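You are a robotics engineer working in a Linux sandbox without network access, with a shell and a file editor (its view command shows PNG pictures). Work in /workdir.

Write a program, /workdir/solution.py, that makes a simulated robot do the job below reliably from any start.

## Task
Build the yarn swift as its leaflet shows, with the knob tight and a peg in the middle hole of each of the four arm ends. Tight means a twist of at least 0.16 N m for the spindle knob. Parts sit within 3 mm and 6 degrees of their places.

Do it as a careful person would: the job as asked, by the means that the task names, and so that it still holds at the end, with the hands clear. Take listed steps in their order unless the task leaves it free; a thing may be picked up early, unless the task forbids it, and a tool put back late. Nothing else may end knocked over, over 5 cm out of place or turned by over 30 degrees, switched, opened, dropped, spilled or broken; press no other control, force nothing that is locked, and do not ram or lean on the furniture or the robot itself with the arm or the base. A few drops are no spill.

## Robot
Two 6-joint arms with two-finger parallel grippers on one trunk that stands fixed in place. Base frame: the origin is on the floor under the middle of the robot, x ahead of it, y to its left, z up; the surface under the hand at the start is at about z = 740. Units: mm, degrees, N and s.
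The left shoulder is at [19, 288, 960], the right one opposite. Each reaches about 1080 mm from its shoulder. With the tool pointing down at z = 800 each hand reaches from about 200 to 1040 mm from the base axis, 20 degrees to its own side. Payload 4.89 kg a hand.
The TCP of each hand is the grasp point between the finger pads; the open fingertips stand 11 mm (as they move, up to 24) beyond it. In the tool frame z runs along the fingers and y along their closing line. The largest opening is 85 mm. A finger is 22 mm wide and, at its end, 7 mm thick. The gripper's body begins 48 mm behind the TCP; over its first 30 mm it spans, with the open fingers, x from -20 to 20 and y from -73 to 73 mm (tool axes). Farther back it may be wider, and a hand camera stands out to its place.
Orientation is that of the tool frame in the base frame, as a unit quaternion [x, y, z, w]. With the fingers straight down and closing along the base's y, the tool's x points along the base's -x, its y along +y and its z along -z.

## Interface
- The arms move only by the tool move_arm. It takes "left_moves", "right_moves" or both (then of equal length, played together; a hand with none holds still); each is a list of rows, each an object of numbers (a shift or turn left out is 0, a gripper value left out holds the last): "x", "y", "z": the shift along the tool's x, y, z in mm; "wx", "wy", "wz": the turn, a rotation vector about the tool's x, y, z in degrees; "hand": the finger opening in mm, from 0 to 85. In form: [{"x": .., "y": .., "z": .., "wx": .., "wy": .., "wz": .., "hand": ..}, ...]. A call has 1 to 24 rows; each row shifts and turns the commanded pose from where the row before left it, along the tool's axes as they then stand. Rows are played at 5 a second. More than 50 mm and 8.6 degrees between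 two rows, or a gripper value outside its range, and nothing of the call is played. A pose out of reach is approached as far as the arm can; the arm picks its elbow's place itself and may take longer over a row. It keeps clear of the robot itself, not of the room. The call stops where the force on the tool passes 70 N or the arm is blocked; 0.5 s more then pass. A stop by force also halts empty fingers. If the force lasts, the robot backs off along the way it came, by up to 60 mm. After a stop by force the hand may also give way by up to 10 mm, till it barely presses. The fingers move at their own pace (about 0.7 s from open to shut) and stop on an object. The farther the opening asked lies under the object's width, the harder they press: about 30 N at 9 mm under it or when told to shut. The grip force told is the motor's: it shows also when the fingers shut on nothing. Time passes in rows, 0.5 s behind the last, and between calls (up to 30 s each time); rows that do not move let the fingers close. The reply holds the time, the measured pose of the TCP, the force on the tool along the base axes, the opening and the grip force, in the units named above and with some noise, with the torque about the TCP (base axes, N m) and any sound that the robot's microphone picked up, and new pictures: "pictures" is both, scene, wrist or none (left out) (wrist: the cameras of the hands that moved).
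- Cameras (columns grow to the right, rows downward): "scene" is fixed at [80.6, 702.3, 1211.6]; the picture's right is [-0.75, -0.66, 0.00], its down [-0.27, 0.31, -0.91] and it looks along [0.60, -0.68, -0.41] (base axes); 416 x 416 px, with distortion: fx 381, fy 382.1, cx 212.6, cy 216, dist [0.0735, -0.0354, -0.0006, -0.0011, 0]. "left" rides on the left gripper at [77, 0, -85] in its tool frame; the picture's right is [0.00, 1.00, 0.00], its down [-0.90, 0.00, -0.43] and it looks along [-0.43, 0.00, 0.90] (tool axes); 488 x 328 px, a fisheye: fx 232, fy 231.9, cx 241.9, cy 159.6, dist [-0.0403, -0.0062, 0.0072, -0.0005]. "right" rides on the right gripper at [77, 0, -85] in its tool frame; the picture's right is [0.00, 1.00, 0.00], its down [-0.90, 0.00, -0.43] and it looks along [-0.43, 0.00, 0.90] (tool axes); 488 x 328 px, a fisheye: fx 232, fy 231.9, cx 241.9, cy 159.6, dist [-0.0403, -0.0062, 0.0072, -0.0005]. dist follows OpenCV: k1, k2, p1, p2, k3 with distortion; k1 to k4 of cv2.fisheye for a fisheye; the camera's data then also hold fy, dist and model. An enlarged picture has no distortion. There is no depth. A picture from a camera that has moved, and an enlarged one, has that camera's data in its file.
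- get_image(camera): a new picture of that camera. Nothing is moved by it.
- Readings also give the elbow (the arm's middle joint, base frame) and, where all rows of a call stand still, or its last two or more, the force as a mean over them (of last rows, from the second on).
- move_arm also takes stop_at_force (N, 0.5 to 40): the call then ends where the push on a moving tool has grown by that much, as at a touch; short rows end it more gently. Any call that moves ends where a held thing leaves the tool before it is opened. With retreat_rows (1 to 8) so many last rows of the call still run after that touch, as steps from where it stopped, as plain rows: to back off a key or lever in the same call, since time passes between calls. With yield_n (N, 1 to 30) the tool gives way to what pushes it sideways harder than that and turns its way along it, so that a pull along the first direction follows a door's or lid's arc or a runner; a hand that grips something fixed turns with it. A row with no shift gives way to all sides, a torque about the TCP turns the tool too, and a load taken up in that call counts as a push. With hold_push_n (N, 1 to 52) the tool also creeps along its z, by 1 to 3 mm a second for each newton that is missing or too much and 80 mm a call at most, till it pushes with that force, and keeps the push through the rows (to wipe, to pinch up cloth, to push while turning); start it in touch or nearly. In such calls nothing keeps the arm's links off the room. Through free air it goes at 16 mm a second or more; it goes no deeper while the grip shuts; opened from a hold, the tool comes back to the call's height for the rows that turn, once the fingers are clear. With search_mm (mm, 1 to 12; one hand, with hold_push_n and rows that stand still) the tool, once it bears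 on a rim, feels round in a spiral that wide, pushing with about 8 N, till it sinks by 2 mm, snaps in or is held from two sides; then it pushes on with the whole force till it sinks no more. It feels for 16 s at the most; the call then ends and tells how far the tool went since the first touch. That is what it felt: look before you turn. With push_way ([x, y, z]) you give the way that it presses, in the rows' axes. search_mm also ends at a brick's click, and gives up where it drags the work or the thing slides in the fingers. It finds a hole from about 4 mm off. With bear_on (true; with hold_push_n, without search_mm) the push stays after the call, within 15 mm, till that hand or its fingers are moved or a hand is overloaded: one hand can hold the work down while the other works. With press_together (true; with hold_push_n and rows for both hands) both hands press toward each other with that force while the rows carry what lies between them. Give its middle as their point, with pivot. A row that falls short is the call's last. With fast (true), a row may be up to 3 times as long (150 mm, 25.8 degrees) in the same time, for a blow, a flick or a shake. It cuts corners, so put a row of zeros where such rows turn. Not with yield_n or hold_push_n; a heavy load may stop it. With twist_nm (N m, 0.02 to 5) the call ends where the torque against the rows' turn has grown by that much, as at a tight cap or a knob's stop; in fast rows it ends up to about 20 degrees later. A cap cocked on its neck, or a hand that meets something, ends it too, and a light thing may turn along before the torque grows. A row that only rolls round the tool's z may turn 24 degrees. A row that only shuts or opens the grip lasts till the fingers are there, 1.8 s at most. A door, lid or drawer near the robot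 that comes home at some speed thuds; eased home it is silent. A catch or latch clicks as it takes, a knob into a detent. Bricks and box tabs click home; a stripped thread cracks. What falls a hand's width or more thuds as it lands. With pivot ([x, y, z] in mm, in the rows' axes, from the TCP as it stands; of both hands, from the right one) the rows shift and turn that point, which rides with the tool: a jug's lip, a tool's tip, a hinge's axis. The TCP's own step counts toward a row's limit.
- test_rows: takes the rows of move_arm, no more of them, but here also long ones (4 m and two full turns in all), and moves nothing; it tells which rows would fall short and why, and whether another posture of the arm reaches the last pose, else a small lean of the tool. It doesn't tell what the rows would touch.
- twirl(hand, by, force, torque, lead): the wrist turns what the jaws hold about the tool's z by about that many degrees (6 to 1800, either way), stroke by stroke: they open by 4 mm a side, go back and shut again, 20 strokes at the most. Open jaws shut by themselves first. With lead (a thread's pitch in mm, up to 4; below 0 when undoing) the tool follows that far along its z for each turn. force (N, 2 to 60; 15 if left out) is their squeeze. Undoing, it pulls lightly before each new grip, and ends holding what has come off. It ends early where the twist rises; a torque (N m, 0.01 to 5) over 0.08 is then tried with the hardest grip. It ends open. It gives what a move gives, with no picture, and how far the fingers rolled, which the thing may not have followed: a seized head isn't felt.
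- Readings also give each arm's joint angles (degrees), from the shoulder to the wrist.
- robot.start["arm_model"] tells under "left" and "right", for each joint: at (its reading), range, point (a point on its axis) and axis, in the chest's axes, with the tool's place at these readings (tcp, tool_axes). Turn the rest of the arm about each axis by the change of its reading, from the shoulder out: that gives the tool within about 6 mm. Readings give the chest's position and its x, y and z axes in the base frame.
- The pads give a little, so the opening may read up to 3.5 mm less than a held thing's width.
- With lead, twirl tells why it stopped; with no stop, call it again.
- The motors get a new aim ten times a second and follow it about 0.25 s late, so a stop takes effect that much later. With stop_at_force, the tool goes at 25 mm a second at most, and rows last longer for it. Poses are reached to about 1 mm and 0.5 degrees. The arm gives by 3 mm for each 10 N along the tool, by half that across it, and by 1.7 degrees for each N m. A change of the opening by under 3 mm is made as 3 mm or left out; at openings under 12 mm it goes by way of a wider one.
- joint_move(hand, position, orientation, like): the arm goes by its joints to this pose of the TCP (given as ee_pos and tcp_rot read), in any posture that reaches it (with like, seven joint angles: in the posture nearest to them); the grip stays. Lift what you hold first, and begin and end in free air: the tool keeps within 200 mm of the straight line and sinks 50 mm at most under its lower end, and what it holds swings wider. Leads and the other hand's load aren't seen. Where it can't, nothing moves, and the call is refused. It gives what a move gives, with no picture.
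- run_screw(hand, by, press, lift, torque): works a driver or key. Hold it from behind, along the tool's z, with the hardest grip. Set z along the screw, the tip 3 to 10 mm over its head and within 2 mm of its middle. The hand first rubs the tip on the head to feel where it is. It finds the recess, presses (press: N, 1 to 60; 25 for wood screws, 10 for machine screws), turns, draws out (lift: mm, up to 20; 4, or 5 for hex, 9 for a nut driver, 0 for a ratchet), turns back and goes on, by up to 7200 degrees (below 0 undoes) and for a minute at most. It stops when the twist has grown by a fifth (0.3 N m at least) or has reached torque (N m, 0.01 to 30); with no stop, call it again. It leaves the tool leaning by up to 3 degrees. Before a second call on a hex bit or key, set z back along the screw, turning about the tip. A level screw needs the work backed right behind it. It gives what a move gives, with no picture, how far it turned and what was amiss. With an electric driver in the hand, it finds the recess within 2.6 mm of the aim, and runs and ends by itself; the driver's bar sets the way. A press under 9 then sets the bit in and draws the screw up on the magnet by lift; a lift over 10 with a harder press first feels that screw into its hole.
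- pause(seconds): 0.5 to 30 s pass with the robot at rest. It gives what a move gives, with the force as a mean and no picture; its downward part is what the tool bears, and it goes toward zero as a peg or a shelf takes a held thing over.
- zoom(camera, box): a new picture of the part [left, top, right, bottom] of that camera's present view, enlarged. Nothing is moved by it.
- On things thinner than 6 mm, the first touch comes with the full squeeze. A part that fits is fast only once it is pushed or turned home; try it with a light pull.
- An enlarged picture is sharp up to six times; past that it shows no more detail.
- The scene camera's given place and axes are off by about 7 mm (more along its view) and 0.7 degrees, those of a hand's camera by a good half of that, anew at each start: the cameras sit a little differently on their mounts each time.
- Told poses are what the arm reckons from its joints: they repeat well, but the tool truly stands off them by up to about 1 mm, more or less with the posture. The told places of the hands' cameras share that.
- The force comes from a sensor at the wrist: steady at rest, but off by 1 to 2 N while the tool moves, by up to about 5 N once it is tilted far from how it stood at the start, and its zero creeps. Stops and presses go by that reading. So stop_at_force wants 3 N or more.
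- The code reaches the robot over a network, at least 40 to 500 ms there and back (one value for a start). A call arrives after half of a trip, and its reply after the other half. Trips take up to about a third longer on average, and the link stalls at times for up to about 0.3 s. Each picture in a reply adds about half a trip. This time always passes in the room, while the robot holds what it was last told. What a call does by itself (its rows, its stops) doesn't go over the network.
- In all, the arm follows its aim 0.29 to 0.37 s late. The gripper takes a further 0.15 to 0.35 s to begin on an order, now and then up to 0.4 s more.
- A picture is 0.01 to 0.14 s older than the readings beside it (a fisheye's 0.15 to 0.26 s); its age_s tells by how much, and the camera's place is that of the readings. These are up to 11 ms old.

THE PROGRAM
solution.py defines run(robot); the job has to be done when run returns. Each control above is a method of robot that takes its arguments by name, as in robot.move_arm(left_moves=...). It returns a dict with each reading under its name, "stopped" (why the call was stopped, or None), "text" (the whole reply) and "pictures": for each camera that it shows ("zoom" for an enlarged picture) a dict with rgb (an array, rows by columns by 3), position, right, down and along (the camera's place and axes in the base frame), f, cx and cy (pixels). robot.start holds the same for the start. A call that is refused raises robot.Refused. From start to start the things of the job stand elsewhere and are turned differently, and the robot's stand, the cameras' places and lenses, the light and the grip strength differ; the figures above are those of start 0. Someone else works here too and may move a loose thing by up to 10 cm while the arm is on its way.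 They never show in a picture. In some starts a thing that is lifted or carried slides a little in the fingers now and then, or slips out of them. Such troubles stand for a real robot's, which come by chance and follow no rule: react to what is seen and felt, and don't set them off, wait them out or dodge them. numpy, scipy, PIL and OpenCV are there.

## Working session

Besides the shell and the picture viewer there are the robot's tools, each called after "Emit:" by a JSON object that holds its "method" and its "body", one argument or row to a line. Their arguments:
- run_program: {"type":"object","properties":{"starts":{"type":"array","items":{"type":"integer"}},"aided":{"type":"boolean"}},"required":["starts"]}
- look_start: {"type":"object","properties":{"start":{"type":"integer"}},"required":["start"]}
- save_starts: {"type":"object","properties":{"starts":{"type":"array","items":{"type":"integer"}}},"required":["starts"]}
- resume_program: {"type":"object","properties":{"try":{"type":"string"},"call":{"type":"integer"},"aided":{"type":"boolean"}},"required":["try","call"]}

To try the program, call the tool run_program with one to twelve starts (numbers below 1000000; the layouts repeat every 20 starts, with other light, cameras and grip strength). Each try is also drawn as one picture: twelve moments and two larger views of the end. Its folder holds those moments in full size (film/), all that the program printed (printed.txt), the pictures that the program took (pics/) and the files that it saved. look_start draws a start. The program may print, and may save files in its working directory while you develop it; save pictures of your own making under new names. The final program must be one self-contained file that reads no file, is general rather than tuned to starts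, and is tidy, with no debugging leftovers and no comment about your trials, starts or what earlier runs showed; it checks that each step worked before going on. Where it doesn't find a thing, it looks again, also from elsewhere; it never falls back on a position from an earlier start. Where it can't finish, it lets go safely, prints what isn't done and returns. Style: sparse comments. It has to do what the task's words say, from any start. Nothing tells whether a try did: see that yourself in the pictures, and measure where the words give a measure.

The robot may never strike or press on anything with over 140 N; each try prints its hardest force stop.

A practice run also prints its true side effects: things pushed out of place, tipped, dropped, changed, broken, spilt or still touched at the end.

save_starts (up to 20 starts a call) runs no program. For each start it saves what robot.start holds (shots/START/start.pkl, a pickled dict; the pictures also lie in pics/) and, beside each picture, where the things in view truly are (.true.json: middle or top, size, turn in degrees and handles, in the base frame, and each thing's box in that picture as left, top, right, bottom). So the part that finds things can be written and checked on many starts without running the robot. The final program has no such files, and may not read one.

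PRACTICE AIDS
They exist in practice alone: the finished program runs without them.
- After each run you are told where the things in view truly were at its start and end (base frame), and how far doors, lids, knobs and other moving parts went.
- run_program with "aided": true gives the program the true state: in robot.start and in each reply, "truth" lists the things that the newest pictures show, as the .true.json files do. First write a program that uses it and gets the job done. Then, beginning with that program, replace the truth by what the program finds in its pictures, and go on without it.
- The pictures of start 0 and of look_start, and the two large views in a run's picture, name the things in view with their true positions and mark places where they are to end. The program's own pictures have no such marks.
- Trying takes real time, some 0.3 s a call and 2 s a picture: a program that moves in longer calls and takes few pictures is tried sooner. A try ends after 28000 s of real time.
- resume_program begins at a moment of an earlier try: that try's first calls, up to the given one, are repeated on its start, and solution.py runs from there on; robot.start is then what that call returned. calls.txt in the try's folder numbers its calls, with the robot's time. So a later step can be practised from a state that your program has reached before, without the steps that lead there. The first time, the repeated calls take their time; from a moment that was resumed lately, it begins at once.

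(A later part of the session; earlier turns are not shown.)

```bash
cd /workdir && cat src/d_fit.py src/e_find.py
```

```text
# ---------------------------------------------------------------- fitting a shape to pictures

SCAN = 48


def hidden(view, points, things):
    rays = unit(view.eye - points)[:, None] * np.r_[1.5:20:1.5, 20:260:5][:, None]
    ahead = norm(rays) < norm(view.eye - points)[:, None] - 35
    covered = np.zeros(len(points), bool)
    for thing in things:
        covered |= ((thing.gap(points[:, None] + rays) < -0.15) & ahead).any(1)
    return covered


def edge_responses(view, thing, others, spread, axes):
    """For each visible piece of edge: the contrast across it, and how it moves in the picture with the pose."""
    points = apply(thing.pose, thing.shape.outline(apply(inv(thing.pose), view.eye)))
    uv = view.project(points)
    inside = view.shows(uv).all(1) & (norm(uv[:, 4] - uv[:, 0]) > 1)
    inside[inside] = ~hidden(view, points[inside, 2], [thing, *others, *view.blinds])
    middles, uv = points[inside, 2], uv[inside]
    if not len(uv):
        return np.zeros((0, 2 * SCAN + 1)), np.zeros((0, 6)), np.zeros(0)
    across = unit(np.gradient(uv, axis=1))[..., ::-1] * [1, -1]
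    nudged = [view.project(apply(axes @ nudge(0.1 * d) @ inv(axes), middles)) for d in np.eye(6)]
    motion = ((nudged - uv[:, 2]) * across[:, 2]).sum(2).T / 0.1
    step = max(0.25, np.percentile(np.abs(motion) @ spread, 90) / SCAN)
    offsets = np.arange(-SCAN, SCAN + 1) * step
    scan = uv[:, :, None] + across[:, :, None] * offsets[:, None]
    colours = view.sample(scan).mean(1)
    blur = max(0.9 / step, 0.8)
    slope = gaussian_filter1d(colours, blur, axis=1, order=1) - gaussian_filter1d(colours, 4 * blur, axis=1, order=1)
    brightness = gaussian_filter1d(colours.mean(2), 6 * blur, axis=1) + 12
    scale = view.picture['f'] / norm(middles - view.eye)
    return norm(slope) * blur / brightness, motion / step, step / scale


def rough_step(response, motion, spread):
    """The change of pose, within the spread, that lays most edges on contrast."""
    random = np.random.default_rng(0)
    tries = random.uniform(-1, 1, (6000, 6)) * spread
    for scale in (0.08, 0.04, 0.015, 0.005):
        merit = gaussian_filter1d(response**2 / (response**2 + 0.08**2), 0.6 + 25 * scale, axis=1)
        index = np.clip(np.rint(tries @ motion.T).astype(int) + SCAN, 0, 2 * SCAN)
        score = merit[np.arange(len(merit)), index].mean(1) - 0.004 * ((tries / (spread + 1e-9))**2).sum(1)
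        best = tries[np.argsort(-score)[:100]]
        tries = best.repeat(30, 0) + random.normal(0, scale, (3000, 6)) * spread
        tries = np.where(random.random(tries.shape) < 0.08, random.uniform(-1, 1, tries.shape) * spread, tries)
    return best[0]


def fine_step(response, motion, pitch, spread, moved):
    """Least squares on the nearest contrast peaks. Also tells which pieces of edge were found."""
    offsets = np.arange(-SCAN, SCAN + 1)
    peaks = (response >= np.roll(response, 1, 1)) & (response > np.roll(response, -1, 1)) & (np.abs(offsets) < 20)
    index = np.argmax(peaks * np.sqrt(response) / (1 + (offsets / 8)**2), 1)
    a, b, c = (response[np.arange(len(index)), index + k] for k in (-1, 0, 1))
    found = offsets[index] + np.clip((a - c) / (2 * (a - 2 * b + c) - 1e-12), -1, 1)
    trust = b**2 / (b**2 + 0.04**2)
    change = np.zeros(6)
    for width in (6, 4, 3, 2):
        weighted = motion.T * trust / (1 + ((found - motion @ change) / width)**2)**2 / 9
        stiffness = 4 / (spread + 1e-6)**2
        change = np.linalg.solve(weighted @ motion + np.diag(stiffness), weighted @ found - stiffness * moved)
    close = np.abs(found - motion @ change) < np.maximum(4.5, 0.45 / pitch)
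    return change, close & (b > np.maximum(0.018, 2.5 * np.median(response, 1)))


def share_found(matched, motion):
    """The share of a bar's edges that was found. Edges across it have to be among them."""
    ways = unit(motion[:, :2])
    weakest = eigvalsh(ways[matched].T @ ways[matched], ways.T @ ways + np.eye(2))[0]
    return min(matched.mean(), weakest + 0.1)


def fit(thing, views, spread, others=(), axes=None):
    """The thing moved so that its edges match the pictures, and the share of its edges found there.

    spread: how far it may be off, along and about the axes (its own, unless others are given).
    """
    spread, moved = np.array(spread, float), np.zeros(6)
    start, axes = thing.pose, thing.axes if axes is None else axes
    for reach in (1, 0.25, 0, 0):
        parts = [edge_responses(view, thing, others, spread * reach, axes @ nudge(moved)) for view in views]
        response, motion, pitch = (np.concatenate(p) for p in zip(*parts))
        if len(response) < 7:
            return thing.at(start), 0.0
        if reach:
            change = rough_step(response, motion, spread * reach)
        else:
            change, matched = fine_step(response, motion, pitch, spread, moved)
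        moved += change
        thing = thing.at(axes @ nudge(moved) @ inv(axes) @ start)
    return thing, share_found(matched, motion) if thing.shape.high[0] > 40 else matched.mean()


def best_of(fits):
    return max(fits, key=lambda found: found[1])


# ---------------------------------------------------------------- finding things

PALE, DARK, WHITE, BLACK, BLUE = (-0.35, 1.35, -1), (1, -1.6, 0.6), (-0.5, 0, 1), (-0.4, -0.4, -0.4), (-1, 0, 1)

# colour against the surroundings, length, width, heights of the near and of the far outline
LOOKS = {
    'mat': (BLUE, 340, 820, 0, 0), 'stand': (PALE, 100, 100, 0, 16), 'pale arm': (PALE, 400, 30, 0, 16),
    'dark arm': (DARK, 400, 30, 0, 16), 'spindle foot': (PALE, 260, 40, 0, 18), 'cross foot': (PALE, 260, 40, 0, 18),
    'collar': (WHITE, 32, 32, 0, 30), 'knob': (BLACK, 32, 32, 7, 20), 'peg': (PALE, 104, 15, 7, 9),
}
LOOKS['feet'], LOOKS['arms'] = LOOKS['spindle foot'], LOOKS['dark arm']


def candidates(kind, views, frame, half, yaws, cell=3.0):
    """Poses on the mat, the likeliest first, where the colour changes all round the thing's outline."""
    colour, length, width, *heights = LOOKS[kind]
    grid = apply(frame, lattice(*(np.arange(-h, h, cell) for h in half)))
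    layers, weights = [], 1e-12
    for view, (sign, height) in product(views, zip((1, -1), heights)):
        uv = view.project(grid + height * Z)
        slope = np.stack(np.gradient(gaussian_filter(np.log(view.sample(uv) + 6) @ colour, 1.2)), -1)
        weight = view.shows(uv) / norm(grid - view.eye)**2
        facing = sign * (view.eye - grid) @ frame[:3, :2]
        layers.append((np.float32(slope * (weight / (norm(slope) + 0.03))[..., None]), np.float32(facing)))
        weights = weights + weight / 2
    if kind in ('collar', 'knob'):
        sides, yaws = [(n, [n * length / 2]) for n in ring(24)], [0]
    else:
        along = np.linspace(-0.9, 0.9, 12)[:, None]
        sides = [(n, (n + np.cross(Z, n) * along) * [length / 2, width / 2, 0]) for n in ring(4)]
    pad, (rows, columns) = int(max(length, width) / cell), grid.shape[:2]
    scores = []
    for R in (turn(Z, yaw) for yaw in yaws):
        marks = []
        for outward, rim in sides:
            outward = np.float32(apply(R, outward)[:2])
            inward = -sum((slope @ outward) * (facing @ outward > 0) for slope, facing in layers) / weights
            inward, cells = np.pad(np.float32(inward), pad), np.rint(apply(R, rim) / cell).astype(int) + pad
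            marks.append(sum(inward[i:i + rows, j:j + columns] for i, j, _ in cells) / len(rim))
        marks = np.reshape(marks, (4, -1, rows, columns)).mean(1)
        scores.append(0.7 * marks.mean(0) + 0.3 * marks.min(0))
    best, way = np.max(scores, 0), np.argmax(scores, 0)
    while best.max() > 0.15:
        spot = np.unravel_index(best.argmax(), best.shape)
        yield Thing(kind, level(*grid[spot], yaw_of(frame) + yaws[way[spot]])), best[spot]
        best[norm(grid - grid[spot]) < 25] = 0


def calibrate_mount(views, arm, holes):
    """The error of a camera's mount, from pictures of an arm's holes taken all round. None if they disagree."""
    sights = []
    for view in views:
        seen, _ = fit(arm, [view], (12, 12, 6, 0, 0, 2))
        for hole in holes:
            rim, share = fit(Thing('hole', seen.pose @ shift(*hole)), [view], (1, 1, 8, 0, 0, 0))
            if share > 0.6:
                sights.append((view, hole, view.project(rim.place), norm(rim.place - view.eye) / view.picture['f']))
    if len(sights) < 2.3 * len(views):
        return None

    def misses(guess):
        pose = arm.pose @ level(*guess[6:8], 0, guess[8])
        seen = [(view.correct(guess[:6]).project(apply(pose, hole)) - uv) * size for view, hole, uv, size in sights]
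        return np.concatenate([*seen, guess[:6] * [0.02, 0.02, 0.02, 0.15, 0.15, 0.15]])
    best = least_squares(misses, np.zeros(9), loss='soft_l1', f_scale=0.1)
    note('mount', best.x, len(sights), best.fun.std())  #dev
    return best.x[:6] if np.percentile(np.abs(best.fun), 90) < 0.4 else None
```

```bash
cd /workdir && sed -n 1,330p src/f_bench.py
```

```text
# ---------------------------------------------------------------- ways to handle the parts

HOVER, LIFT = 80, 34
Way = namedtuple('Way', 'cost hand thing grip goal')


def over(a, b):
    return np.maximum(a - b, 0)


def cheapest(ways):
    return min(filter(None, ways), key=lambda way: way.cost, default=None)


@cache
def grips(kind, fallen=False):
    """Tool poses to take a part at, in its own frame, and a cost for each."""
    height = {'spindle foot': 39, 'collar': 19, 'knob': 18, 'peg': 67}.get(kind)
    if fallen:
        radius = WIDTHS[kind] / 2
        ways = [(height - (3 if lean <= 90 else 7), 0, 0, sign * lean, (26 if lean == 90 else 32.5) - radius, 0)
                for lean in (35, 45, 55, 90, 125, 135, 145) for sign in (-1, 1)]
    elif height:
        yaws, leans = [0] if kind in ROUND else range(0, 180, 15), [0] if kind == 'peg' else (0, -22, 22)
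        ways = [(height, yaw, 0, lean, 12, abs(lean) / 8) for lean in leans for yaw in yaws]
    else:
        # bars are taken beside their hole
        ways = [(16 + abs(lean) / 8, 0, 24 + 0.4 * WIDTHS[kind] + more, lean, 12, more / 10 + abs(lean) / 8)
                for more, lean in ((0, 0), (18, 0), (0, -20), (20, 20))]
    poses = [level(0, 0, z, yaw) @ DOWN @ shift(-beside) @ turn(Y, lean) @ shift(z=-depth)
             for z, yaw, beside, lean, depth, _ in ways]
    return np.array(poses), np.array(ways)[:, -1]


def alike(kind, pose):
    """The poses that are the same for this part."""
    return [pose @ turn(Z, yaw) for yaw in range(0, 360, 15 if kind in ROUND and abs(pose[2, 2]) > 0.7 else 180)]


def on_side(kind):
    """A round part lying along x, about its middle."""
    return shift(z=WIDTHS[kind] / 2) @ turn(Y, 90) @ shift(z=-SHAPES[kind].high[2] / 2)


def dropped(guess):
    """How a part that was dropped may lie at this place: on its side, upside down, or with an end propped up."""
    if guess.kind in ROUND:
        ways = [turn(Z, yaw) @ on_side(guess.kind) for yaw in range(0, 360, 180 if guess.kind == 'peg' else 20)]
        ways += [turn(Y, 180, 13 * Z)] * (guess.kind == 'knob')
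    else:
        ways = [shift(z=12) @ turn(Y, lean) for lean in (-4, 4)]
    return [guess.at(guess.pose @ way) for way in ways]


def footprint(kind):
    x, y, _ = SHAPES[kind].high
    if kind in ROUND:
        return ring(12) * x + 8 * Z
    return lattice(np.linspace(-x, x, int(x / 7)), (-y, y)).reshape(-1, 3) + 8 * Z


def room(kind, poses, stage):
    """For a part lying at these poses in the swift's frame: its gap, and its hand's, to the swift's first parts."""
    zones = [rod(62, -99, 99)]
    for earlier in ORDER[:stage]:
        x, y, _ = np.abs(apply(SEATS[earlier], SHAPES[earlier].high))
        zones.append(block(-x, x, -y, y, -99, 99))
    built = [Thing('zone', shift(), Shape(zones))]
    fingers = apply(grips(kind)[0][0], lattice(np.linspace(-20, 20, 3), np.linspace(-66, 66, 7)).reshape(-1, 3))
    yaws = range(0, 180, 30) if kind in ROUND else (0, 180)
    for_hand = [clearance(apply(turn(Z, yaw), fingers), poses, built) for yaw in yaws]
    return np.minimum(clearance(footprint(kind), poses, built), np.max(for_hand, 0))


# ---------------------------------------------------------------- what lies where

class Bench:
    """Keeps track of the things, and moves the hands between them."""

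    def __init__(self, robot):
        self.robot = robot
        self.hands = [Hand(robot, 'left'), Hand(robot, 'right')]
        self.mat = self.base = None
        self.loose, self.built, self.filled, self.stuck = [], [], [], []
        self.spin, self.tight = 0.0, False

    def hole(self, end):
        """The mouth of the middle hole in one of the arm ends 0 to 3; the even ones are the pale arm's."""
        return self.base @ turn(Z, self.spin + 90 * end) @ shift(145, 0, 64)

    def stand_places(self):
        return [self.part('stand').pose @ shift(x, y, 16 - TENON) for x, y in product((-30, 30), repeat=2)]

    def seat(self, kind):
        return self.base @ turn(Z, self.spin if 'arm' in kind else 0) @ SEATS[kind]

    def peg_in(self, end):
        return Thing('peg', self.hole(end) @ shift(z=-TENON))

    def empty(self):
        return [end for end in range(4) if end not in self.filled]

    def swift(self):
        return [Thing(kind, self.seat(kind)) for kind in self.built] + [self.peg_in(end) for end in self.filled]

    def part(self, kind):
        return next((thing for thing in self.loose if thing.kind == kind), None)

    def take_off(self, part):
        self.loose = [thing for thing in self.loose if thing.kind != part.kind or norm(thing.place - part.place) > 25]

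    def things(self, but=None):
        rest = copy(self)
        if but:
            rest.take_off(but)
        return rest.loose + self.swift() + [Thing('behind', self.mat)]

    def all_but(self, word):
        return [thing for thing in self.things() if word not in thing.kind]

    def loads(self):
        return [hand.load for hand in self.hands if hand.held]

    def fixtures(self):
        return [thing for thing in self.things() if thing.kind not in SEATS]

    def nearest(self, place):
        return min(self.hands, key=lambda hand: norm(hand.pose[:3, 3] - place))

    def routes(self, start, goal):
        """Lists of stops between two poses, the most direct first."""
        yield [start, goal]
        low, high = sorted((start[2, 3], goal[2, 3]))
        for height in [*np.arange(high, 1120, 15), *np.arange(high - 30, low, -30)]:
            up, over = (shift(z=height - T[2, 3]) @ T for T in (start, goal))
            way = over[:3, 3] - up[:3, 3]
            for bend in ([], [shift(*way) @ up], [shift(*-way) @ over]):
                yield [start] * int(height < start[2, 3]) + [up, *bend, over] + [goal] * int(height < goal[2, 3])

    def route(self, hand, goal, opening=None):
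        """A low way to a pose that is clear of everything: its margin, and its stops or None."""
        points = gripper(round(max(hand.width, opening or 0))).surface
        points = np.r_[points, hand.held.surface] if hand.held else points
        best, route = 3, None
        for stops in self.routes(hand.aim, goal):
            poses = stops[:1] + [T for a, b in zip(stops, stops[1:]) for T in hand.line(a, b, 12)]
            merit = min(12, REACH + 17 - hand.posture(poses)[0].max())
            if merit > best + 0.5 and (merit := min(merit, clearance(points, poses, self.things()).min())) > best + 0.5:
                best, route = merit, stops
            if best > 11.5:
                break
        return best, route

    def travel(self, hand, goal, opening=None):
        if opening and opening < hand.width - 8:
            hand.grip(opening)
        margin, route = self.route(hand, goal, opening)
        if route is None:
            raise Trouble(f'no clear way for the {hand.side} hand')
        note('travel', hand.side, margin, route[0][2, 3], len(route)) if margin < 11.5 else None  #dev
        stops = [b for a, b in zip([hand.aim, *route], route) if not np.allclose(a, b) and not np.allclose(b, goal)]
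        hand.move(*stops, goal, step=22 if hand.held else 45, opening=opening, settle=2)

    def rest(self, hand):
        goal = self.mat @ level(-150, 430 * hand.sign, 270) @ DOWN
        if norm((hand.pose - goal)[:3, 3]) > 30:
            self.travel(hand, goal)

    def give_way_to(self, hand):
        self.rest(self.hands[1 - self.hands.index(hand)])


class Lookout(Bench):
    """Finds and measures the things."""

    def find_mat(self):
        views = [View(picture) for picture in self.robot.start['pictures'].values()]
        for spread in (200, 320, None):
            found = next(candidates('mat', views, shift(680, 0, MAT_Z), (450, 800), np.arange(-15, 16, 1.5), 6), None)
            note('mat', found and (say(found[0].pose), found[1]))  #dev
            if found and found[1] > 0.28:
                self.mat = found[0].pose
                return
            if spread is None:
                raise Trouble('the mat with the parts was not found')
            for hand in self.hands:
                hand.move(level(620, spread * hand.sign, 1100) @ DOWN, settle=2)
            views = [hand.look() for hand in self.hands]

    def survey(self, wanted):
        """Finds the wanted things anew, and looks from other places for what is missing."""
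        missing, known = list(wanted), self.loose
        self.loose = [thing for thing in known if thing.kind not in wanted]
        for x, y, z, yaw in ((-40, 210, 300, 0), (40, 170, 260, 0), (-50, 300, 230, -25), (-20, 150, 280, 40)):
            for hand in self.hands:
                lookout = self.mat @ level(x, y * hand.sign, z, yaw * hand.sign) @ DOWN
                self.travel(hand, lookout, None if hand.held else 85)
            views = [hand.look() for hand in self.hands]
            if 'stand' in missing:
                found = next(candidates('mat', views, self.mat, (230, 470), np.arange(-2, 2.1, 0.5)), None)
                self.mat = found[0].pose if found else self.mat
            missing = [kind for kind in missing if not self.find(kind, views)]
            if not missing:
                return
        self.loose += [thing for thing in known if thing.kind in missing]
        raise Trouble('not found: ' + ', '.join(missing))

    def find(self, kind, views):
        if kind == 'swift':
            return self.find_swift(views)
        if kind == 'peg':
            return self.find_pegs(views)
        due = self.built and ORDER[:len(self.built) + 1] == [*self.built, kind]
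        if due and self.find_on_spindle(self.nearest(self.base[:3, 3]), kind):
            return True
        thing = self.spot(kind, views, self.things())
        self.loose += [thing] * bool(thing)
        return bool(thing)

    def guesses(self, kind, views, others, height):
        """The likeliest places for a thing at this height: as first seen, as fitted, and the nearest hand."""
        ranked = []
        taken = [thing for thing in others if height == 0 and thing.place[2] < MAT_Z + 5]
        found = candidates(kind, views, self.mat @ shift(z=height), (225, 465), np.arange(0, 180, 3))
        free = (entry for entry in islice(found, 40) if all(t.gap(entry[0].place + 5 * Z) > 8 for t in taken))
        for guess, score in islice(free, 6 if kind in ROUND else 3):
            eye = min(views, key=lambda view: norm(view.eye - guess.place))
            thing, share = fit(guess, [eye], (10, 10, 0, 0, 0, 3), others)
            score += share * (1 if kind in ('collar', 'knob') else 0.3)
            ranked.append((score, guess, thing, self.hands[views.index(eye)]))
        return [entry[1:] for entry in sorted(ranked, key=lambda entry: -entry[0])[:3]]

    def spot(self, kind, views, others, height=0):
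        """Searches the mat for a thing, and confirms it in an enlarged picture. A dropped part may lie on another."""
        best, merit = None, 0.55
        adrift = kind == 'peg' or (kind in WIDTHS and kind not in self.built and self.base is not None)
        heights = (0, 17) if adrift else (height,)
        for guess, thing, hand in (entry for z in heights for entry in self.guesses(kind, views, others, z)):
            view = hand.zoom(dropped(guess)[0].surface if kind == 'peg' else thing.surface)
            spread = thing.play(4, 0 if hand.calibrated else 9)
            thing, share = (None, 0) if kind == 'peg' else fit(thing, [view], spread, others)
            if share < 0.8 and adrift:
                awry, better = best_of(fit(t, [view], t.play(12), others) for t in dropped(guess))
                note('awry', kind, say(awry.pose), better, off(awry))  #dev
                if better > max(share + 0.1, 0.74):
                    thing, share = awry, better
            note('spot', kind, hand.side, say(thing.pose), share, off(thing)) if thing else None  #dev
            if share > merit and 'foot' in kind:
                # only the spindle tells the two feet apart
                share *= self.sees(hand, Thing('spindle', thing.pose), others) == (kind == 'spindle foot')
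            if share > merit:
                best, merit = thing, share
            if merit > (0.8 if adrift else 0.55):
                break
        return best

    def sees(self, hand, thing, others, tip=0):
        """Whether a slender thing stands at about this pose."""
        share = fit(thing, [hand.zoom(thing.surface)], (2 + tip, 2 + tip, 2 * tip, tip, tip, 0), others)[1]
        note('sees', thing.kind, share)  #dev
        return share > 0.42

    def find_on_spindle(self, hand, kind):
        """Looks for the next part on the spindle. Seated, it counts as built; caught higher up, as loose."""
        seat, others = self.seat(kind), self.things()
        guesses = [Thing(kind, shift(z=height) @ seat) for height in (4, max(60 - SEATS[kind][2, 3], 8))]
        views = self.close_ups(hand, guesses[0])
        found, share = best_of(fit(t, views, (1.5, 1.5, 9, 1.5, 1.5, 0 if t.upright else 4), others) for t in guesses)
        note('on spindle', kind, say(inv(seat) @ found.pose), share, off(found))  #dev
        if share < 0.5:
            return False
        if found.place[2] < seat[2, 3] + (12 if kind == 'knob' else 4):
            self.built.append(kind)
        else:
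            self.loose.append(found)
        return True

    def find_pegs(self, views):
        """Pegs stand in their stand or in the arms, unless one has fallen."""
        def missing():
            return 4 - sum(thing.kind == 'peg' for thing in self.things() + self.loads())

        if not self.part('stand'):
            return False
        self.loose = [thing for thing in self.loose if thing.kind != 'peg']
        hand = self.nearest(self.part('stand').place)
        for pose in sorted(self.stand_places(), key=lambda T: norm((T - hand.pose @ hand.camera)[:3, 3])):
            if missing() and self.sees(hand, Thing('peg', pose), self.things()):
                self.loose.append(Thing('peg', pose))
        for end in self.empty() if 'knob' in self.built else ():
            if missing() and self.sees(self.nearest(self.hole(end)[:3, 3]), self.peg_in(end), self.things(), 3):
                self.filled.append(end)
        while missing() and (peg := self.spot('peg', views, self.things())):
            self.loose.append(peg)
        return not missing()

    def find_swift(self, views):
        feet, arms = self.feet(), self.arms()
        others = self.loose + [Thing('behind', self.mat)]
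        found = top = self.spot((arms or feet).kind, views, others, 48 if arms else 0)
        if not top:
            return False
        if arms:
            view = self.nearest(top.place).zoom(apply(shift(*top.place), ring(8) * 130 - 40 * Z))
            tries = [feet.at(level(*top.place[:2], MAT_Z, yaw)) for yaw in range(0, 90, 6)]
            found, share = best_of(fit(thing, [view], (2, 2, 0, 0, 0, 4), [top, *others]) for thing in tries)
            note('feet', say(found.pose), share, off(found))  #dev
            if share < 0.35:
                return False
        change = wrap(yaw_of(found.pose) - yaw_of(self.base), 90 if feet.kind == 'feet' else 180)
        self.base = level(*top.place[:2], MAT_Z, yaw_of(self.base) + change)
        if arms:
            change = wrap(yaw_of(top.pose) - yaw_of(self.arms().pose), 90 if arms.kind == 'arms' else 180)
            self.spin = wrap(self.spin + change)
        return True

    def feet(self):
        return Thing('feet' if 'cross foot' in self.built else 'spindle foot', self.base)

    def arms(self):
        if 'dark arm' in self.built:
            return Thing('arms', self.seat('dark arm'))
        return Thing('pale arm', self.seat('pale arm')) if 'pale arm' in self.built else None

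    def close_ups(self, hand, thing, middle=0):
        """An enlarged picture of a thing, and of a long one's middle as well."""
        points, out = thing.surface, norm(thing.shape.surface[:, :2] - [middle, 0])
        return [hand.zoom(points[out < radius]) for radius in ((140,) if thing.kind in ROUND else (140, 36))]
```

```bash
cd /workdir && sed -n 331,600p src/f_bench.py
```

```text
    def look_twice(self, hand, goal, thing, middle=0):
        """Goes to a pose by way of one beside it, where the load hides less, with close-ups from both."""
        sides = [goal @ shift(y=y) for y in (-45, 45)]
        beside = max(sides, key=lambda T: self.route(hand, T)[0] - norm((T - hand.aim)[:3, 3]) / 200)
        views = []
        for stop in (beside, goal):
            self.travel(hand, stop)
            views += self.close_ups(hand, thing, middle)
        return views

    def inspect(self, thing, views, spread, others, least=0.5):
        """Measures a thing where it is expected."""
        found, share = fit(thing, views, spread, others)
        note('see', thing.kind, say(inv(thing.pose) @ found.pose), share, off(found))  #dev
        if share < least:
            raise Trouble(f'the {thing.kind} is not where it should be')
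        return found

    def top(self):
        return self.arms() or self.feet()

    def locate(self, views, play=4):
        """Measures where the swift stands and how its arms are turned."""
        if arms := self.arms():
            tip = 3 if self.filled else 1
            self.follow_arm(arms, self.inspect(arms, views, (5, 5, 1, tip, tip, play), self.all_but('arm')))
        spread = (0.3, 0.3, 1, 0, 0, play) if arms else (6, 6, 0.5, 0, 0, play)
        found = self.inspect(self.feet(), views, spread, self.all_but('foot'), 0.3 if arms else 0.5)
        self.spin = wrap(self.spin - wrap(yaw_of(found.pose) - yaw_of(self.base))) if arms else 0.0
        self.base = level(*found.place[:2], MAT_Z, yaw_of(found.pose))

    def follow_arm(self, expected, found):
        self.spin = wrap(self.spin + wrap(yaw_of(found.pose) - yaw_of(expected.pose)))
        self.base = shift(*(found.place - expected.place)[:2]) @ self.base

    def measure_load(self, hand, swing=5):
        """Measures how the held part sits between the fingers. Mostly it can only have sunk or swung."""
        load = hand.load
        views = self.close_ups(hand, load)
        for view in views:
            view.blinds = view.blinds[:1]
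        pads = level(*apply(hand.pose, 12 * Z), np.degrees(np.arctan2(hand.pose[0, 1], -hand.pose[1, 1])))
        found, share = fit(load, views, (0, 1, 14 if load.kind == 'peg' else 5, 0.7, swing, 0.7), [], pads)
        note('load', load.kind, say(inv(load.pose) @ found.pose), share, off(found))  #dev
        if share < 0.65:
            again, better = fit(load, views, (10, 1, 15, 1, 20, 3), [], pads)
            note('load again', say(inv(load.pose) @ again.pose), better, off(again))  #dev
            if better > share + 0.12:
                found, share = again, better
        if share > 0.4:
            hand.held = found.at(inv(hand.pose) @ found.pose)
        return share > 0.4

    def calibrate(self, hand):
        arm = self.part('pale arm')
        arm = arm.at(level(*arm.place[:2], MAT_Z, yaw_of(arm.pose)))
        end = np.sign(arm.pose[1, 0]) * hand.sign
        holes = np.array([(end * x, 0, 16) for x in ARM_HOLES[-3:]], float)
        self.give_way_to(hand)
        views = []
        for yaw, back in ((-90, (70, 40, 162)), (0, (70, -40, 162)), (90, (70, 40, 162)),
                          (90, (30, 0, 75)), (0, (30, 0, 75)), (-90, (30, 0, 75))):
            self.travel(hand, level(*apply(arm.pose, holes[1]), yaw) @ DOWN @ shift(*-np.array(back)))
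            views.append(hand.zoom(apply(arm.pose, holes), 20))
        mount = calibrate_mount(views, arm, holes)
        if mount is None:
            raise Trouble(f'the {hand.side} camera could not be calibrated')
        hand.mount, hand.calibrated = mount, True


class Planner(Lookout):
    """Chooses places, hands and grips."""

    def __init__(self, robot):
        super().__init__(robot)
        self.random, self.variety = np.random.default_rng(0), 0

    def places(self, xs, ys, yaws=(0,)):
        """Poses on a grid on the mat."""
        shifts = np.array([shift(x, y) for x, y in product(xs, ys)])
        return (self.mat @ shifts[:, None] @ [turn(Z, yaw) for yaw in yaws]).reshape(-1, 4, 4)

    def at(self, base):
        """How things would stand with the swift there."""
        trial = copy(self)
        trial.base = base
        return trial

    def choose(self, thing, goals, others):
        """The cheapest way to move a part to one of the goals, or None. After setbacks other ways get a chance."""
        starts, (poses, costs) = alike(thing.kind, thing.pose), grips(thing.kind, thing.fallen)
        ends, count = np.array([*starts, *goals])[:, None] @ poses, len(starts)
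        fingers = gripper(WIDTHS[thing.kind] + 14).surface
        gaps = clearance(fingers, ends, others)
        lowest = (ends[..., 2, :3] @ fingers.T).min(-1) + ends[..., 2, 3]
        barred = (gaps < 2.5) | (lowest < MAT_Z + 1) | (ends[..., 2, 2] > -0.5)
        ways = []
        for hand in self.hands:
            stretch, roll = hand.posture(shift(z=HOVER) @ ends)
            cost = over(12, gaps)**2 / 12 + over(stretch, 750) / 40 + (roll / 150)**2
            cost += self.random.random(cost.shape) * self.variety
            cost[barred | (stretch > REACH) | (np.abs(roll) > ROLL)] = np.inf
            cost = costs + (cost + stretch / 800)[:count, None] + cost[count:]
            cost += np.abs(roll[:count, None] - roll[count:]) / 300
            start, goal, grip = np.unravel_index(cost.argmin(), cost.shape)
            if cost.min() < np.inf:
                ways.append(Way(cost.min(), hand, thing.at(starts[start]), poses[grip], goals[goal]))
        return cheapest(ways)

    def spare_spots(self, thing):
        """Free places, the best first, where a part is out of the way and can be fetched again."""
        kind, others = thing.kind, self.things(but=thing)
        if kind == 'peg':
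            yield from (T for T in self.stand_places() if all(norm(other.place - T[:3, 3]) > 15 for other in others))
            return
        poses = self.places(range(-156, 157, 6), range(-390, 391, 15), [0] if kind in ROUND else range(0, 180, 15))
        extent = np.abs(inv(self.mat) @ poses)[:, :2] @ [*SHAPES[kind].high, 1]
        poses = poses[(extent < ((155, 395) if kind in ROUND else (173, 442))).all(1)]
        gaps = clearance(footprint(kind), poses, others)
        poses, gaps = poses[gaps > 7], gaps[gaps > 7]
        if kind in ORDER[1:]:
            gaps = np.minimum(gaps, room(kind, inv(self.base) @ poses, ORDER.index(kind)))
        stretch = np.min([hand.posture(poses @ shift(z=110) @ DOWN)[0] for hand in self.hands], 0)
        cost = norm(poses[:, :3, 3] - thing.place) / 150 + over(24, gaps) / 4 + over(stretch, 700) / 30
        for i in [i for i in np.argsort(cost) if gaps[i] > 7][:60:4]:
            if self.choose(thing.at(poses[i]), alike(kind, self.seat(kind)), self.fixtures()):
                yield poses[i]

    def way_to_spare_spot(self, thing):
        for spot in self.spare_spots(thing):
            if not np.allclose(np.abs(inv(spot) @ thing.pose)[:2], np.eye(4)[:2], atol=[0.1, 0.1, 0.5, 12]):
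                if way := self.choose(thing, alike(thing.kind, spot), self.things(but=thing)):
                    return way
        return None

    def way_aside(self, thing):
        """The way to a spare spot. A fallen part that cannot be stood up at once is first laid out in the open."""
        way, others = self.way_to_spare_spot(thing), self.things(but=thing)
        if way or not thing.fallen:
            return way
        spots = self.places(range(-120, 121, 30), range(-330, 331, 30))
        spots = spots[clearance(ring(12) * 45 + 8 * Z, spots, others) > 25]
        for spot, yaw in product(sorted(spots, key=lambda T: norm(T[:3, 3] - thing.place))[:15:3], range(0, 360, 45)):
            way = self.choose(thing, [spot @ turn(Z, yaw) @ on_side(thing.kind)], others)
            if way and self.after(way).way_to_spare_spot(thing.at(way.goal)):
                return way
        return None

    def after(self, way):
        """How things would stand after this move."""
        trial = copy(self)
        trial.take_off(way.thing)
        if norm((way.goal - self.base)[:2, 3]) < 1:
            trial.built = [*self.built, way.thing.kind]
        else:
            trial.loose.append(way.thing.at(way.goal))
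        return trial

    def next_move(self):
        """The way to move the next part of the leaflet, or else one that has to make way or to be stood up."""
        thing, *later = (self.part(kind) for kind in ORDER[len(self.built):])
        for other in later:
            if other.fallen or room(other.kind, [inv(self.base) @ other.pose], len(self.built) + 1)[0] < 5:
                return self.way_aside(other)
        goals, others = alike(thing.kind, self.seat(thing.kind)), self.things(but=thing)
        if not thing.fallen and (way := self.choose(thing, goals, others)):
            return way
        for other in later:
            if not thing.fallen and self.choose(thing, goals, [t for t in others if t is not other]):
                return self.way_aside(other)
        return self.way_aside(thing)

    def rehearse(self, limit=80):
        """What it would cost to build the rest of the swift where it stands."""
        trial, total = self, 0 if self.arm_gaps([self.base])[0] > 10 else np.inf
        while len(trial.built) < len(ORDER) and total < limit:
            way = trial.next_move()
            if way is None:
                return np.inf
            trial, total = trial.after(way), total + way.cost + 2
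        return total if total < limit else np.inf

    def arm_gaps(self, sites):
        arms = np.concatenate([apply(SEATS[kind], footprint(kind)) for kind in ('pale arm', 'dark arm')])
        return clearance(arms, sites, self.fixtures())

    def turning_gaps(self, sites):
        return clearance(ring(120) * 201 + 45 * Z, sites, self.fixtures())

    def turns_freely(self):
        return self.turning_gaps([self.base])[0] > 6

    def choose_site(self):
        """Where to set the spindle foot down: clear of the fixtures, within reach, and few parts have to make way."""
        sites = self.places(range(-30, 91, 5), range(-150, 251, 10), range(0, 180, 5))
        feet = np.abs(apply(inv(self.mat), sites[:, None, :3, 3] + 130 * ring(4) @ sites[:, :3, :3].transpose(0, 2, 1)))
        gaps = self.arm_gaps(sites)
        good = (gaps > 12) & (feet[..., 0].max(1) < 160)
        sites, cost = sites[good], over(25, gaps[good]) / 15
        for stage, kind in enumerate(ORDER):
            if stage:
                gaps = room(kind, inv(sites) @ self.part(kind).pose, stage)
                cost += np.where(gaps < 8, 5, over(25, gaps) / 12)
            stretch = np.min([np.maximum(hand.posture(sites @ shift(z=120) @ DOWN)[0],
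                                         hand.posture(shift(*self.part(kind).place + 90 * Z) @ DOWN)[0] - 25)
                              for hand in self.hands], 0)
            cost += over(stretch, 740) / 50
        best, site = 50 + 20 * self.variety, None
        for attempt in range(30):
            i = cost.argmin()
            total = self.at(sites[i]).rehearse(best - cost[i]) + cost[i]
            if total < best:
                best, site = total, sites[i]
            if site is not None and attempt >= 5:
                break
            cost[np.abs(sites - sites[i])[:, :2].reshape(-1, 8) @ [100, 0, 0, 1, 100, 0, 0, 1] < 45] = np.inf
        if site is None:
            raise Trouble('no room for the swift on the mat')
        note('site', say(inv(self.mat) @ site), best)  #dev
        return site

    def turning_site(self, hand):
        """The nearest place where the arms turn all round, and where this hand and the pegs' hand reach."""
        poses = self.places(range(-30, 60, 5), range(-200, 201, 5))
        hubs, gaps = poses[:, :3, 3], self.turning_gaps(poses)
        other = min(self.hands, key=lambda hand: hand.posture(self.part('stand').pose @ DOWN)[0])
        arc = [turn(Z, angle * -other.sign) @ shift(145, 0, 155) @ DOWN for angle in range(135, 300, 20)]
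        stretch = other.posture(poses[:, None] @ arc)[0].max(1)
        stretch = np.maximum(stretch, hand.posture(poses @ shift(z=130) @ DOWN)[0])
        cost = over(28, gaps) / 8 + over(stretch, 720) / 30 + norm(hubs - self.base[:3, 3]) / 200
        cost[(gaps < 12) | (stretch > REACH)] = np.inf
        if cost.min() == np.inf:
            raise Trouble('no room for the arms to turn')
        note('turning site', apply(inv(self.mat), hubs[cost.argmin()]), gaps[cost.argmin()], stretch[cost.argmin()])  #dev
        return hubs[cost.argmin()]

    def way_to_room(self, good):
        """The shortest clear way to drag the swift to a place that passes this test."""
        body = apply(inv(self.base), np.concatenate([thing.surface for thing in self.swift()]))
        others = [*self.loose, Thing('behind', self.mat)]
        least = min(5, clearance(body, [self.base], others)[0] - 0.5)
        for way in sorted((self.places(range(-30, 46, 25), range(-200, 251, 25)) - self.base)[:, :3, 3], key=norm):
            path = [shift(*way * k) @ self.base for k in np.linspace(0, 1, int(norm(way) / 8) + 2)]
            if norm(way) > 20 and clearance(body, path, others).min() > least and good(self.at(path[-1])):
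                return way
        raise Trouble('no room to go on, wherever the swift stands')

    def peg_ways(self, spin):
        """For each empty arm end, with the arms turned so, the best way to bring a peg there."""
        trial = copy(self)
        trial.spin, ways = spin, []
        for end in self.empty():
            goals = [trial.hole(end) @ level(0, 0, -TENON, yaw) for yaw in (0, 180)]
            pegs = [thing for thing in self.loose if thing.kind == 'peg' and thing.upright]
            ways.append(cheapest(trial.choose(peg, goals, trial.things(but=peg)) for peg in pegs))
        return list(filter(None, ways))

    def next_peg(self):
        """The way to move the next peg, or None, and the arms' angle for it: over the feet, or the swift would tip."""
        way = cheapest(self.way_aside(thing) for thing in self.loose if thing.fallen)
        if way or (abs(wrap(self.spin, 90)) < 10 and (way := cheapest(self.peg_ways(self.spin)))):
            return way, self.spin
        ways = {spin: self.peg_ways(spin) for spin in (0, 180, 90, -90) if abs(wrap(spin - self.spin)) > 9}
        spin = max(ways, key=lambda spin: len(ways[spin]) - spin % 180 / 200 - abs(wrap(spin - self.spin)) / 900)
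        return cheapest(ways[spin]), spin
```

```bash
cd /workdir && cat src/g_job.py
```

```text
# ---------------------------------------------------------------- the job

TIGHT = 0.26  # N m
SAG = 12.0  # how far an arm's middle hole sinks as the arms tip on the spindle


class Job(Planner):
    def wanted(self):
        """What should be in sight on the mat."""
        away = self.built + [load.kind for load in self.loads()]
        return ['stand'] + ['swift'] * bool(self.built) + [kind for kind in ORDER if kind not in away] + ['peg']

    # ------------------------------------------------------------ handling

    def descend(self, hand, goal, kind):
        if not hand.move(goal, settle=2, stop_at_force=4):
            raise Trouble(f'the hand touched something on its way down to the {kind}')

    def close_on(self, hand, kind):
        hand.grip(max(WIDTHS[kind] - 12, 0))
        note('gripped', kind, hand.side, hand.width, hand.force)  #dev
        if abs(hand.width + 1 - WIDTHS[kind]) > 4:
            raise Trouble(f'the fingers did not close on the {kind}')

    def pick(self, way):
        hand, thing, others = way.hand, way.thing, self.things(but=way.thing)
        self.give_way_to(hand)
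        self.travel(hand, shift(z=HOVER) @ thing.pose @ way.grip, WIDTHS[thing.kind] + 14)
        for height, play in ((35, 8), (0, 3)):
            thing = self.inspect(thing, self.close_ups(hand, thing), thing.play(play), others)
            self.descend(hand, shift(z=height) @ thing.pose @ way.grip, thing.kind)
        self.close_on(hand, thing.kind)
        self.take_off(way.thing)
        held = inv(hand.pose) @ thing.pose
        hand.held = thing.at(shift(y=-(held @ way.grip)[1, 3]) @ held)  # the fingers centre it
        on_spindle = self.built and norm((thing.pose - self.base)[:2, 3]) < 8
        hand.rise(MAT_Z + TIP + 14 - thing.place[2] if on_spindle else LIFT, step=12)

    def release(self, hand, kind):
        hand.held = None
        hand.grip(WIDTHS[kind] + 14)
        hand.rise(HOVER - 10, step=25, settle=2)

    def put(self, hand, goal):
        """Lays the held part on the mat, or stands a peg in its stand."""
        self.travel(hand, shift(z=LIFT) @ goal @ inv(hand.held.pose))
        self.measure_load(hand)
        tool = goal @ inv(hand.held.pose)
        if hand.held.kind == 'peg' and hand.load.upright:
            hand.arrive(shift(z=TENON + 5) @ tool)
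            self.lower(hand, goal[2, 3])
        elif hand.move(shift(z=8) @ tool, stop_at_force=4):
            hand.move(shift(z=-5) @ tool, step=2, stop_at_force=3)
        load = hand.load
        note('put', load.kind, say(inv(goal) @ load.pose), hand.force)  #dev
        if load.place[2] > goal[2, 3] + 6:
            raise Trouble(f'something is in the way of the {load.kind}')
        self.release(hand, load.kind)
        load = load.at(shift(*(load.pose - goal)[:2, 3]) @ goal)
        self.loose.append(self.inspect(load, self.close_ups(hand, load), load.play(6), self.things()))

    def lower(self, hand, height):
        """Slides the held part down to this height, feeling for the hole or the notch where it catches."""
        for attempt in range(5):
            hand.rise(height - 3 - hand.load.place[2], step=2, stop_at_force=3)
            short = hand.load.place[2] - height
            note('lower', hand.held.kind, short, hand.force, bool(hand.stopped))  #dev
            if short < 3.5 or attempt == 4:
                return short < 3.5
            push = {'hold_push_n': 3, 'push_way': (-hand.aim[2, :3]).tolist()}
            if short < 12 and (hand.held.kind, attempt % 2) in (('cross foot', 0), ('cross foot', 1), ('dark arm', 1)):
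                hand.follow([turn(Z, a, hand.load.place) @ hand.aim for a in (1, 2, 1, 0, -1, -2, -1, 0)], **push)
            else:
                hand.follow([hand.aim] * 2, search_mm=2 + attempt // 2, **push)
            note('felt', hand.load.place[2] - height, hand.force)  #dev

    def stack(self, hand, goal):
        """Sets the held part on the spindle."""
        kind = hand.held.kind
        facing, above = inv(self.seat(kind)) @ goal, TIP - SEATS[kind][2, 3]
        for _ in range(3):
            self.locate(self.look_twice(hand, shift(z=above + 14) @ goal @ inv(hand.held.pose), self.top()))
            seen = self.measure_load(hand)
            goal = self.seat(kind) @ facing
            tool = goal @ inv(hand.held.pose)
            if not seen or clearance(gripper(WIDTHS[kind] + 14).surface, [tool], self.swift())[0] < 1.5:
                raise Trouble(f'the {kind} has slid too far in the fingers')
            hand.arrive(shift(z=above + 5) @ tool)
            down = self.lower(hand, goal[2, 3] + (6 if kind == 'knob' else 0))
            if hand.load.place[2] < MAT_Z + TIP - 6:
                # the feet may have been dragged along
                self.base = shift(*(hand.load.pose - goal)[:2, 3]) @ self.base
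                note('dragged', (hand.load.pose - goal)[:2, 3])  #dev
            if down:
                break
            hand.rise(MAT_Z + TIP + 14 - hand.load.place[2], step=10, settle=2)
        else:
            raise Trouble(f'the {kind} would not go on the spindle')
        self.release(hand, kind)
        self.find_on_spindle(hand, kind)
        if kind not in self.built:
            raise Trouble(f'the {kind} is not seated')

    # ------------------------------------------------------------ feet, collar and arms

    def get_ready(self):
        if self.mat is None:
            self.find_mat()
        if raw := [hand for hand in self.hands if not hand.calibrated]:
            self.survey(['stand', 'pale arm'])
        for hand in raw:
            self.calibrate(hand)
        self.survey(self.wanted())

    def build(self):
        if not self.built:
            self.base = self.choose_site()
        for _ in range(18):
            if self.built == ORDER:
                return
            if way := self.next_move():
                self.bring(way)
            elif self.built:
                self.drag(self.way_to_room(lambda trial: trial.rehearse() < np.inf))
            else:
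                break
        raise Trouble('no way to bring the parts to their places')

    def bring(self, way):
        self.pick(way)
        if norm((way.goal - self.base)[:2, 3]) > 1:
            self.put(way.hand, way.goal)
        elif self.built:
            self.stack(way.hand, way.goal)
        else:
            self.put(way.hand, way.goal)
            self.base = self.loose.pop().pose
            self.built.append(way.thing.kind)

    def over_hub(self, way=(0, 0, 0)):
        """Brings a hand over the spindle, its fingers closing along this way, and measures where the swift stands."""
        tool = level(*self.base[:2, 3], MAT_Z + 165, wrap(np.degrees(np.arctan2(-way[0], way[1])), 180)) @ DOWN
        ends = shift(z=-35) @ [tool, shift(*way) @ tool]
        hand = min(self.hands, key=lambda hand: hand.posture(ends)[0].max() + norm((hand.pose - self.base)[:3, 3]) / 4)
        self.give_way_to(hand)
        self.travel(hand, tool, 46)
        self.locate(self.close_ups(hand, self.top()))
        return hand

    def slide(self, hand, way):
        if norm(way) > 8:
            self.base = shift(*way) @ self.base
            if not hand.move(shift(*way) @ hand.aim, stop_at_force=12):
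                raise Trouble('the swift caught on something')

    def drag(self, way):
        """Slides the swift over the mat by its knob, or by the tip of its spindle."""
        note('DRAG', way)  #dev
        hand, kind = self.over_hub(way), 'knob' if 'knob' in self.built else 'spindle foot'
        self.descend(hand, shift(*(self.base - hand.aim)[:3, 3] + 93 * Z) @ hand.aim, kind)
        self.close_on(hand, kind)
        self.slide(hand, way)
        self.release(hand, kind)
        self.locate(self.close_ups(hand, self.top()), 14)

    # ------------------------------------------------------------ the knob

    def take_knob(self, hand):
        """Grips the knob with the wrist wound back; tells the twist that the sensor shows without load."""
        tools = np.array([level(*self.base[:2, 3], MAT_Z + 96, yaw) @ DOWN for yaw in range(0, 360, 2)])
        tool = tools[np.argmin(np.abs(hand.posture(tools)[1] - hand.sign * (ROLL - 3)))]
        if norm((hand.pose - tool)[:3, 3]) > 15:
            self.travel(hand, shift(z=40) @ tool, 46)
            self.descend(hand, tool, 'knob')
        else:
            hand.grip(42)
            hand.roll(hand.sign * (hand.posture(hand.aim)[1] - hand.posture(tool)[1]), 23)
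            hand.move(shift(3, 3, 3) @ tool, tool)
        zero = hand.twist
        self.close_on(hand, 'knob')
        return zero

    def stroke(self, hand):
        """Turns the knob step by step, by nearly a turn or till it is tight; tells the twist on it."""
        zero = self.take_knob(hand)
        hand.rise(-1.2)
        twist = firm = 0
        while twist < TIGHT and firm < 12 and hand.sign * hand.posture(hand.aim)[1] > 18 - ROLL:
            firm = firm + 1 if twist > 0.07 else 0
            if firm in (3, 5, 7, 9):
                # the feet turn along on the mat unless they are pressed down
                hand.rise(-1.5)
            hand.roll(4 if firm else 18, 9)
            twist = hand.twist - zero
            note('  twist', twist, hand.force) if twist > 0.07 else None  #dev
        note('stroke', twist, hand.force, hand.width)  #dev
        return twist

    def tighten(self):
        """Runs the knob on, slides the swift by it to where the arms can turn, and makes it tight."""
        hand = self.over_hub()
        for count in range(11):
            twist = self.stroke(hand)
            if count == 1 or (count == 0 and twist >= TIGHT):
                self.slide(hand, self.turning_site(hand) - self.base[:3, 3])
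            if twist >= TIGHT:
                break
        self.release(hand, 'knob')
        views = self.close_ups(hand, self.top())
        self.locate(views, 14)
        knob = Thing('knob', self.seat('knob'))
        found = self.inspect(knob, views, (0.7, 0.7, 12, 0, 0, 0), [self.top()])
        if twist < TIGHT or found.place[2] > knob.place[2] + 3:
            raise Trouble('the knob did not get tight')
        self.tight = True

    # ------------------------------------------------------------ the pegs

    def turn_arms(self, spin):
        """Turns the arms to this angle on the feet, holding one of them near the hub."""
        def arc(end, angle):
            tool = self.hole(end) @ shift(-85, 0, 10) @ DOWN
            return [turn(Z, a, self.base[:3, 3]) @ tool for a in np.linspace(0, angle, int(abs(angle) / 7) + 2)]

        def strain(hand, end, angle):
            stretch, roll = hand.posture(shift(z=HOVER) @ arc(end, angle))
            return max(np.abs(np.unwrap(roll, period=360)).max() - ROLL, stretch.max() - REACH) + abs(angle) / 10

        if not self.turns_freely():
            self.drag(self.way_to_room(Planner.turns_freely))
        angle = wrap(spin - self.spin)
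        ways = product(self.hands, range(4), (angle, angle - 360 * np.sign(angle)))
        hand, end, angle = min(ways, key=lambda way: strain(*way))
        self.give_way_to(hand)
        self.travel(hand, shift(z=HOVER) @ arc(end, angle)[0], 44)
        self.locate(self.close_ups(hand, self.top()), 8)
        poses = arc(end, angle + wrap(spin - self.spin - angle))
        self.descend(hand, poses[0], 'arm')
        self.close_on(hand, 'pale arm')
        self.spin = spin
        if not hand.follow(poses[1:] + poses[-1:], stop_at_force=12):
            raise Trouble('the arms do not turn freely')
        self.release(hand, 'pale arm')
        self.locate(self.close_ups(hand, self.top()), 8)

    def find_hole(self, hand, end, hover):
        """Goes over a middle hole and measures its mouth; the arms may hang to one side."""
        arm = Thing('dark arm' if end % 2 else 'pale arm', self.hole(end) @ shift(-145, 0, -16))
        views = self.look_twice(hand, hover, arm, 145)
        tip = 3.5 if self.filled else 1
        found = self.inspect(arm, views, (4, 4, 0.5, tip, tip, 5), self.all_but(arm.kind))
        self.follow_arm(arm, found)
        return found.pose @ shift(145, 0, 16)

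    def press_peg(self, hand, mouth):
        """Pushes the held peg in and tells how deep it went. The arm tips under any push, so the peg leans along."""
        hand.rise(MAT_Z + 41 - hand.load.place[2], step=1.5, stop_at_force=3)
        note('peg touch', apply(inv(mouth), hand.load.place), MAT_Z + 64 - hand.load.place[2], hand.force, bool(hand.stopped))  #dev
        hand.move(turn(mouth[:3, 1], 5.5, hand.load.place + 2 * Z) @ hand.aim, step=2)
        for force in (18, 25, 32):
            hand.move(shift(*-44 * hand.load.pose[:3, 2]) @ hand.aim, step=2, stop_at_force=force)
            self.measure_load(hand, 0.5)
            depth = MAT_Z + 64 - SAG - hand.load.place[2] - 0.35 * hand.force[2]
            note('peg push', force, depth, apply(inv(mouth), hand.load.place), hand.force, bool(hand.stopped))  #dev
            if not 3 < depth < TENON - 2:
                break
        return depth

    def set_peg(self, hand, goal):
        end = min(self.empty(), key=lambda end: norm((self.hole(end) - goal)[:3, 3]))
        facing = inv(self.hole(end)) @ goal
        for _ in range(4):
            mouth = self.find_hole(hand, end, shift(z=TENON + 20) @ self.hole(end) @ facing @ inv(hand.held.pose))
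            if not self.measure_load(hand):
                raise Trouble('the peg has slid too far in the fingers')
            tool = level(*mouth[:3, 3], yaw_of(hand.load.pose)) @ inv(hand.held.pose)
            hand.arrive(shift(z=5) @ tool)
            depth = self.press_peg(hand, mouth)
            if depth > TENON / 2:
                break
            hand.move(shift(z=20) @ tool, step=3, settle=3)
        else:
            raise Trouble('a peg would not go into its hole')
        hand.move(shift(z=MAT_Z + 64 - TENON - (tool @ hand.held.pose)[2, 3]) @ tool, step=2, settle=2)
        note('peg level', hand.force)  #dev
        self.release(hand, 'peg')
        if not self.sees(hand, self.peg_in(end), self.things(), 3):
            raise Trouble('a peg did not stay in its hole')
        self.filled.append(end)
        if depth < TENON - 5:
            self.stuck.append(TENON - depth)

    def set_pegs(self):
        for _ in range(18):
            if not self.empty():
                break
            way, spin = self.next_peg()
            if way is None:
                self.drag(self.way_to_room(lambda trial: trial.next_peg()[0]))
            elif spin != self.spin:
                self.turn_arms(spin)
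            else:
                self.pick(way)
                (self.put if way.thing.fallen else self.set_peg)(way.hand, way.goal)
        if self.empty():
            raise Trouble('no way to bring a peg to an empty hole')
        if abs(wrap(self.spin, 180)) > 3:
            self.turn_arms(self.spin - wrap(self.spin, 180))

    # ------------------------------------------------------------ mishaps

    def lay_aside(self, hand):
        kind = hand.held.kind
        for spot in self.spare_spots(hand.load):
            goals = alike(kind, spot)
            tools = goals @ inv(hand.held.pose)
            stretch, roll = hand.posture(shift(z=HOVER) @ tools)
            gaps = clearance(gripper(WIDTHS[kind] + 14).surface, tools, self.things())
            good = (stretch < REACH + 5) & (np.abs(roll) < ROLL) & (gaps > 2)
            if good.any():
                self.give_way_to(hand)
                return self.put(hand, goals[np.where(good, stretch + np.abs(roll), np.inf).argmin()])
        raise Trouble(f'no free place for the {kind}')

    def set_down(self, hand):
        """The last resort: lowers the held part till it touches something, and lets go."""
        hand.rise(MAT_Z - 5 - hand.load.surface[:, 2].min(), stop_at_force=3)
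        self.release(hand, hand.held.kind)

    def back_off(self, hand):
        if hand.pose[2, 3] < MAT_Z + 200:
            if not hand.held:
                hand.grip(min(max(hand.width + 10, 22), 85))
            hand.rise(MAT_Z + 205 - hand.pose[2, 3], step=15)

    def recover(self):
        """After a mishap: hands up, a new look at everything, and a held part laid aside."""
        for hand in self.hands:
            self.back_off(hand)
        site = self.base
        if site is not None:
            self.survey(self.wanted())
        for hand in self.hands:
            if hand.held:
                self.lay_aside(hand)
        if len(self.built) == 1 and np.abs(apply(self.base, 130 * ring(2)) - apply(site, 130 * ring(2))).max() > 15:
            self.loose.append(Thing(self.built.pop(), self.base))

    def leave(self, hand):
        for step in (self.back_off, self.lay_aside, self.set_down, self.rest):
            with suppress(Trouble, self.robot.Refused):
                if self.mat is not None and (hand.held or step not in (self.lay_aside, self.set_down)):
                    step(hand)

    def work(self, steps):
        """Does the steps, with a new look after each mishap, and leaves the hands empty and clear."""
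        mishaps = Counter()
        while steps and sum(mishaps.values()) < 20 and self.variety < 4:
            try:
                if mishaps:
                    self.recover()
                while steps:
                    steps[0]()
                    steps.pop(0)
                    self.variety = 0
            except (Trouble, self.robot.Refused) as trouble:
                print('Mishap:', trouble)
                note('TROUBLE', trouble)  #dev
                self.variety = mishaps[str(trouble), len(self.filled)]
                mishaps[str(trouble), len(self.filled)] += 1
        for hand in sorted(self.hands, key=lambda hand: not hand.held):
            self.leave(hand)

    def undone(self):
        faults = [f'the {kind} is not fitted' for kind in ORDER if kind not in self.built]
        faults += ['the knob is not tight'] * (not self.tight)
        faults += [f'{len(self.empty())} of the arm ends have no peg'] * bool(self.empty())
        return faults + [f'a peg is stuck {short:.0f} mm short of home' for short in self.stuck]


def run(robot):
    job = Job(robot)
    job.work([job.get_ready, job.build, job.tighten, job.set_pegs])
    print('Not done: ' + '; '.join(job.undone()) if job.undone() else 'The swift is built.')
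```

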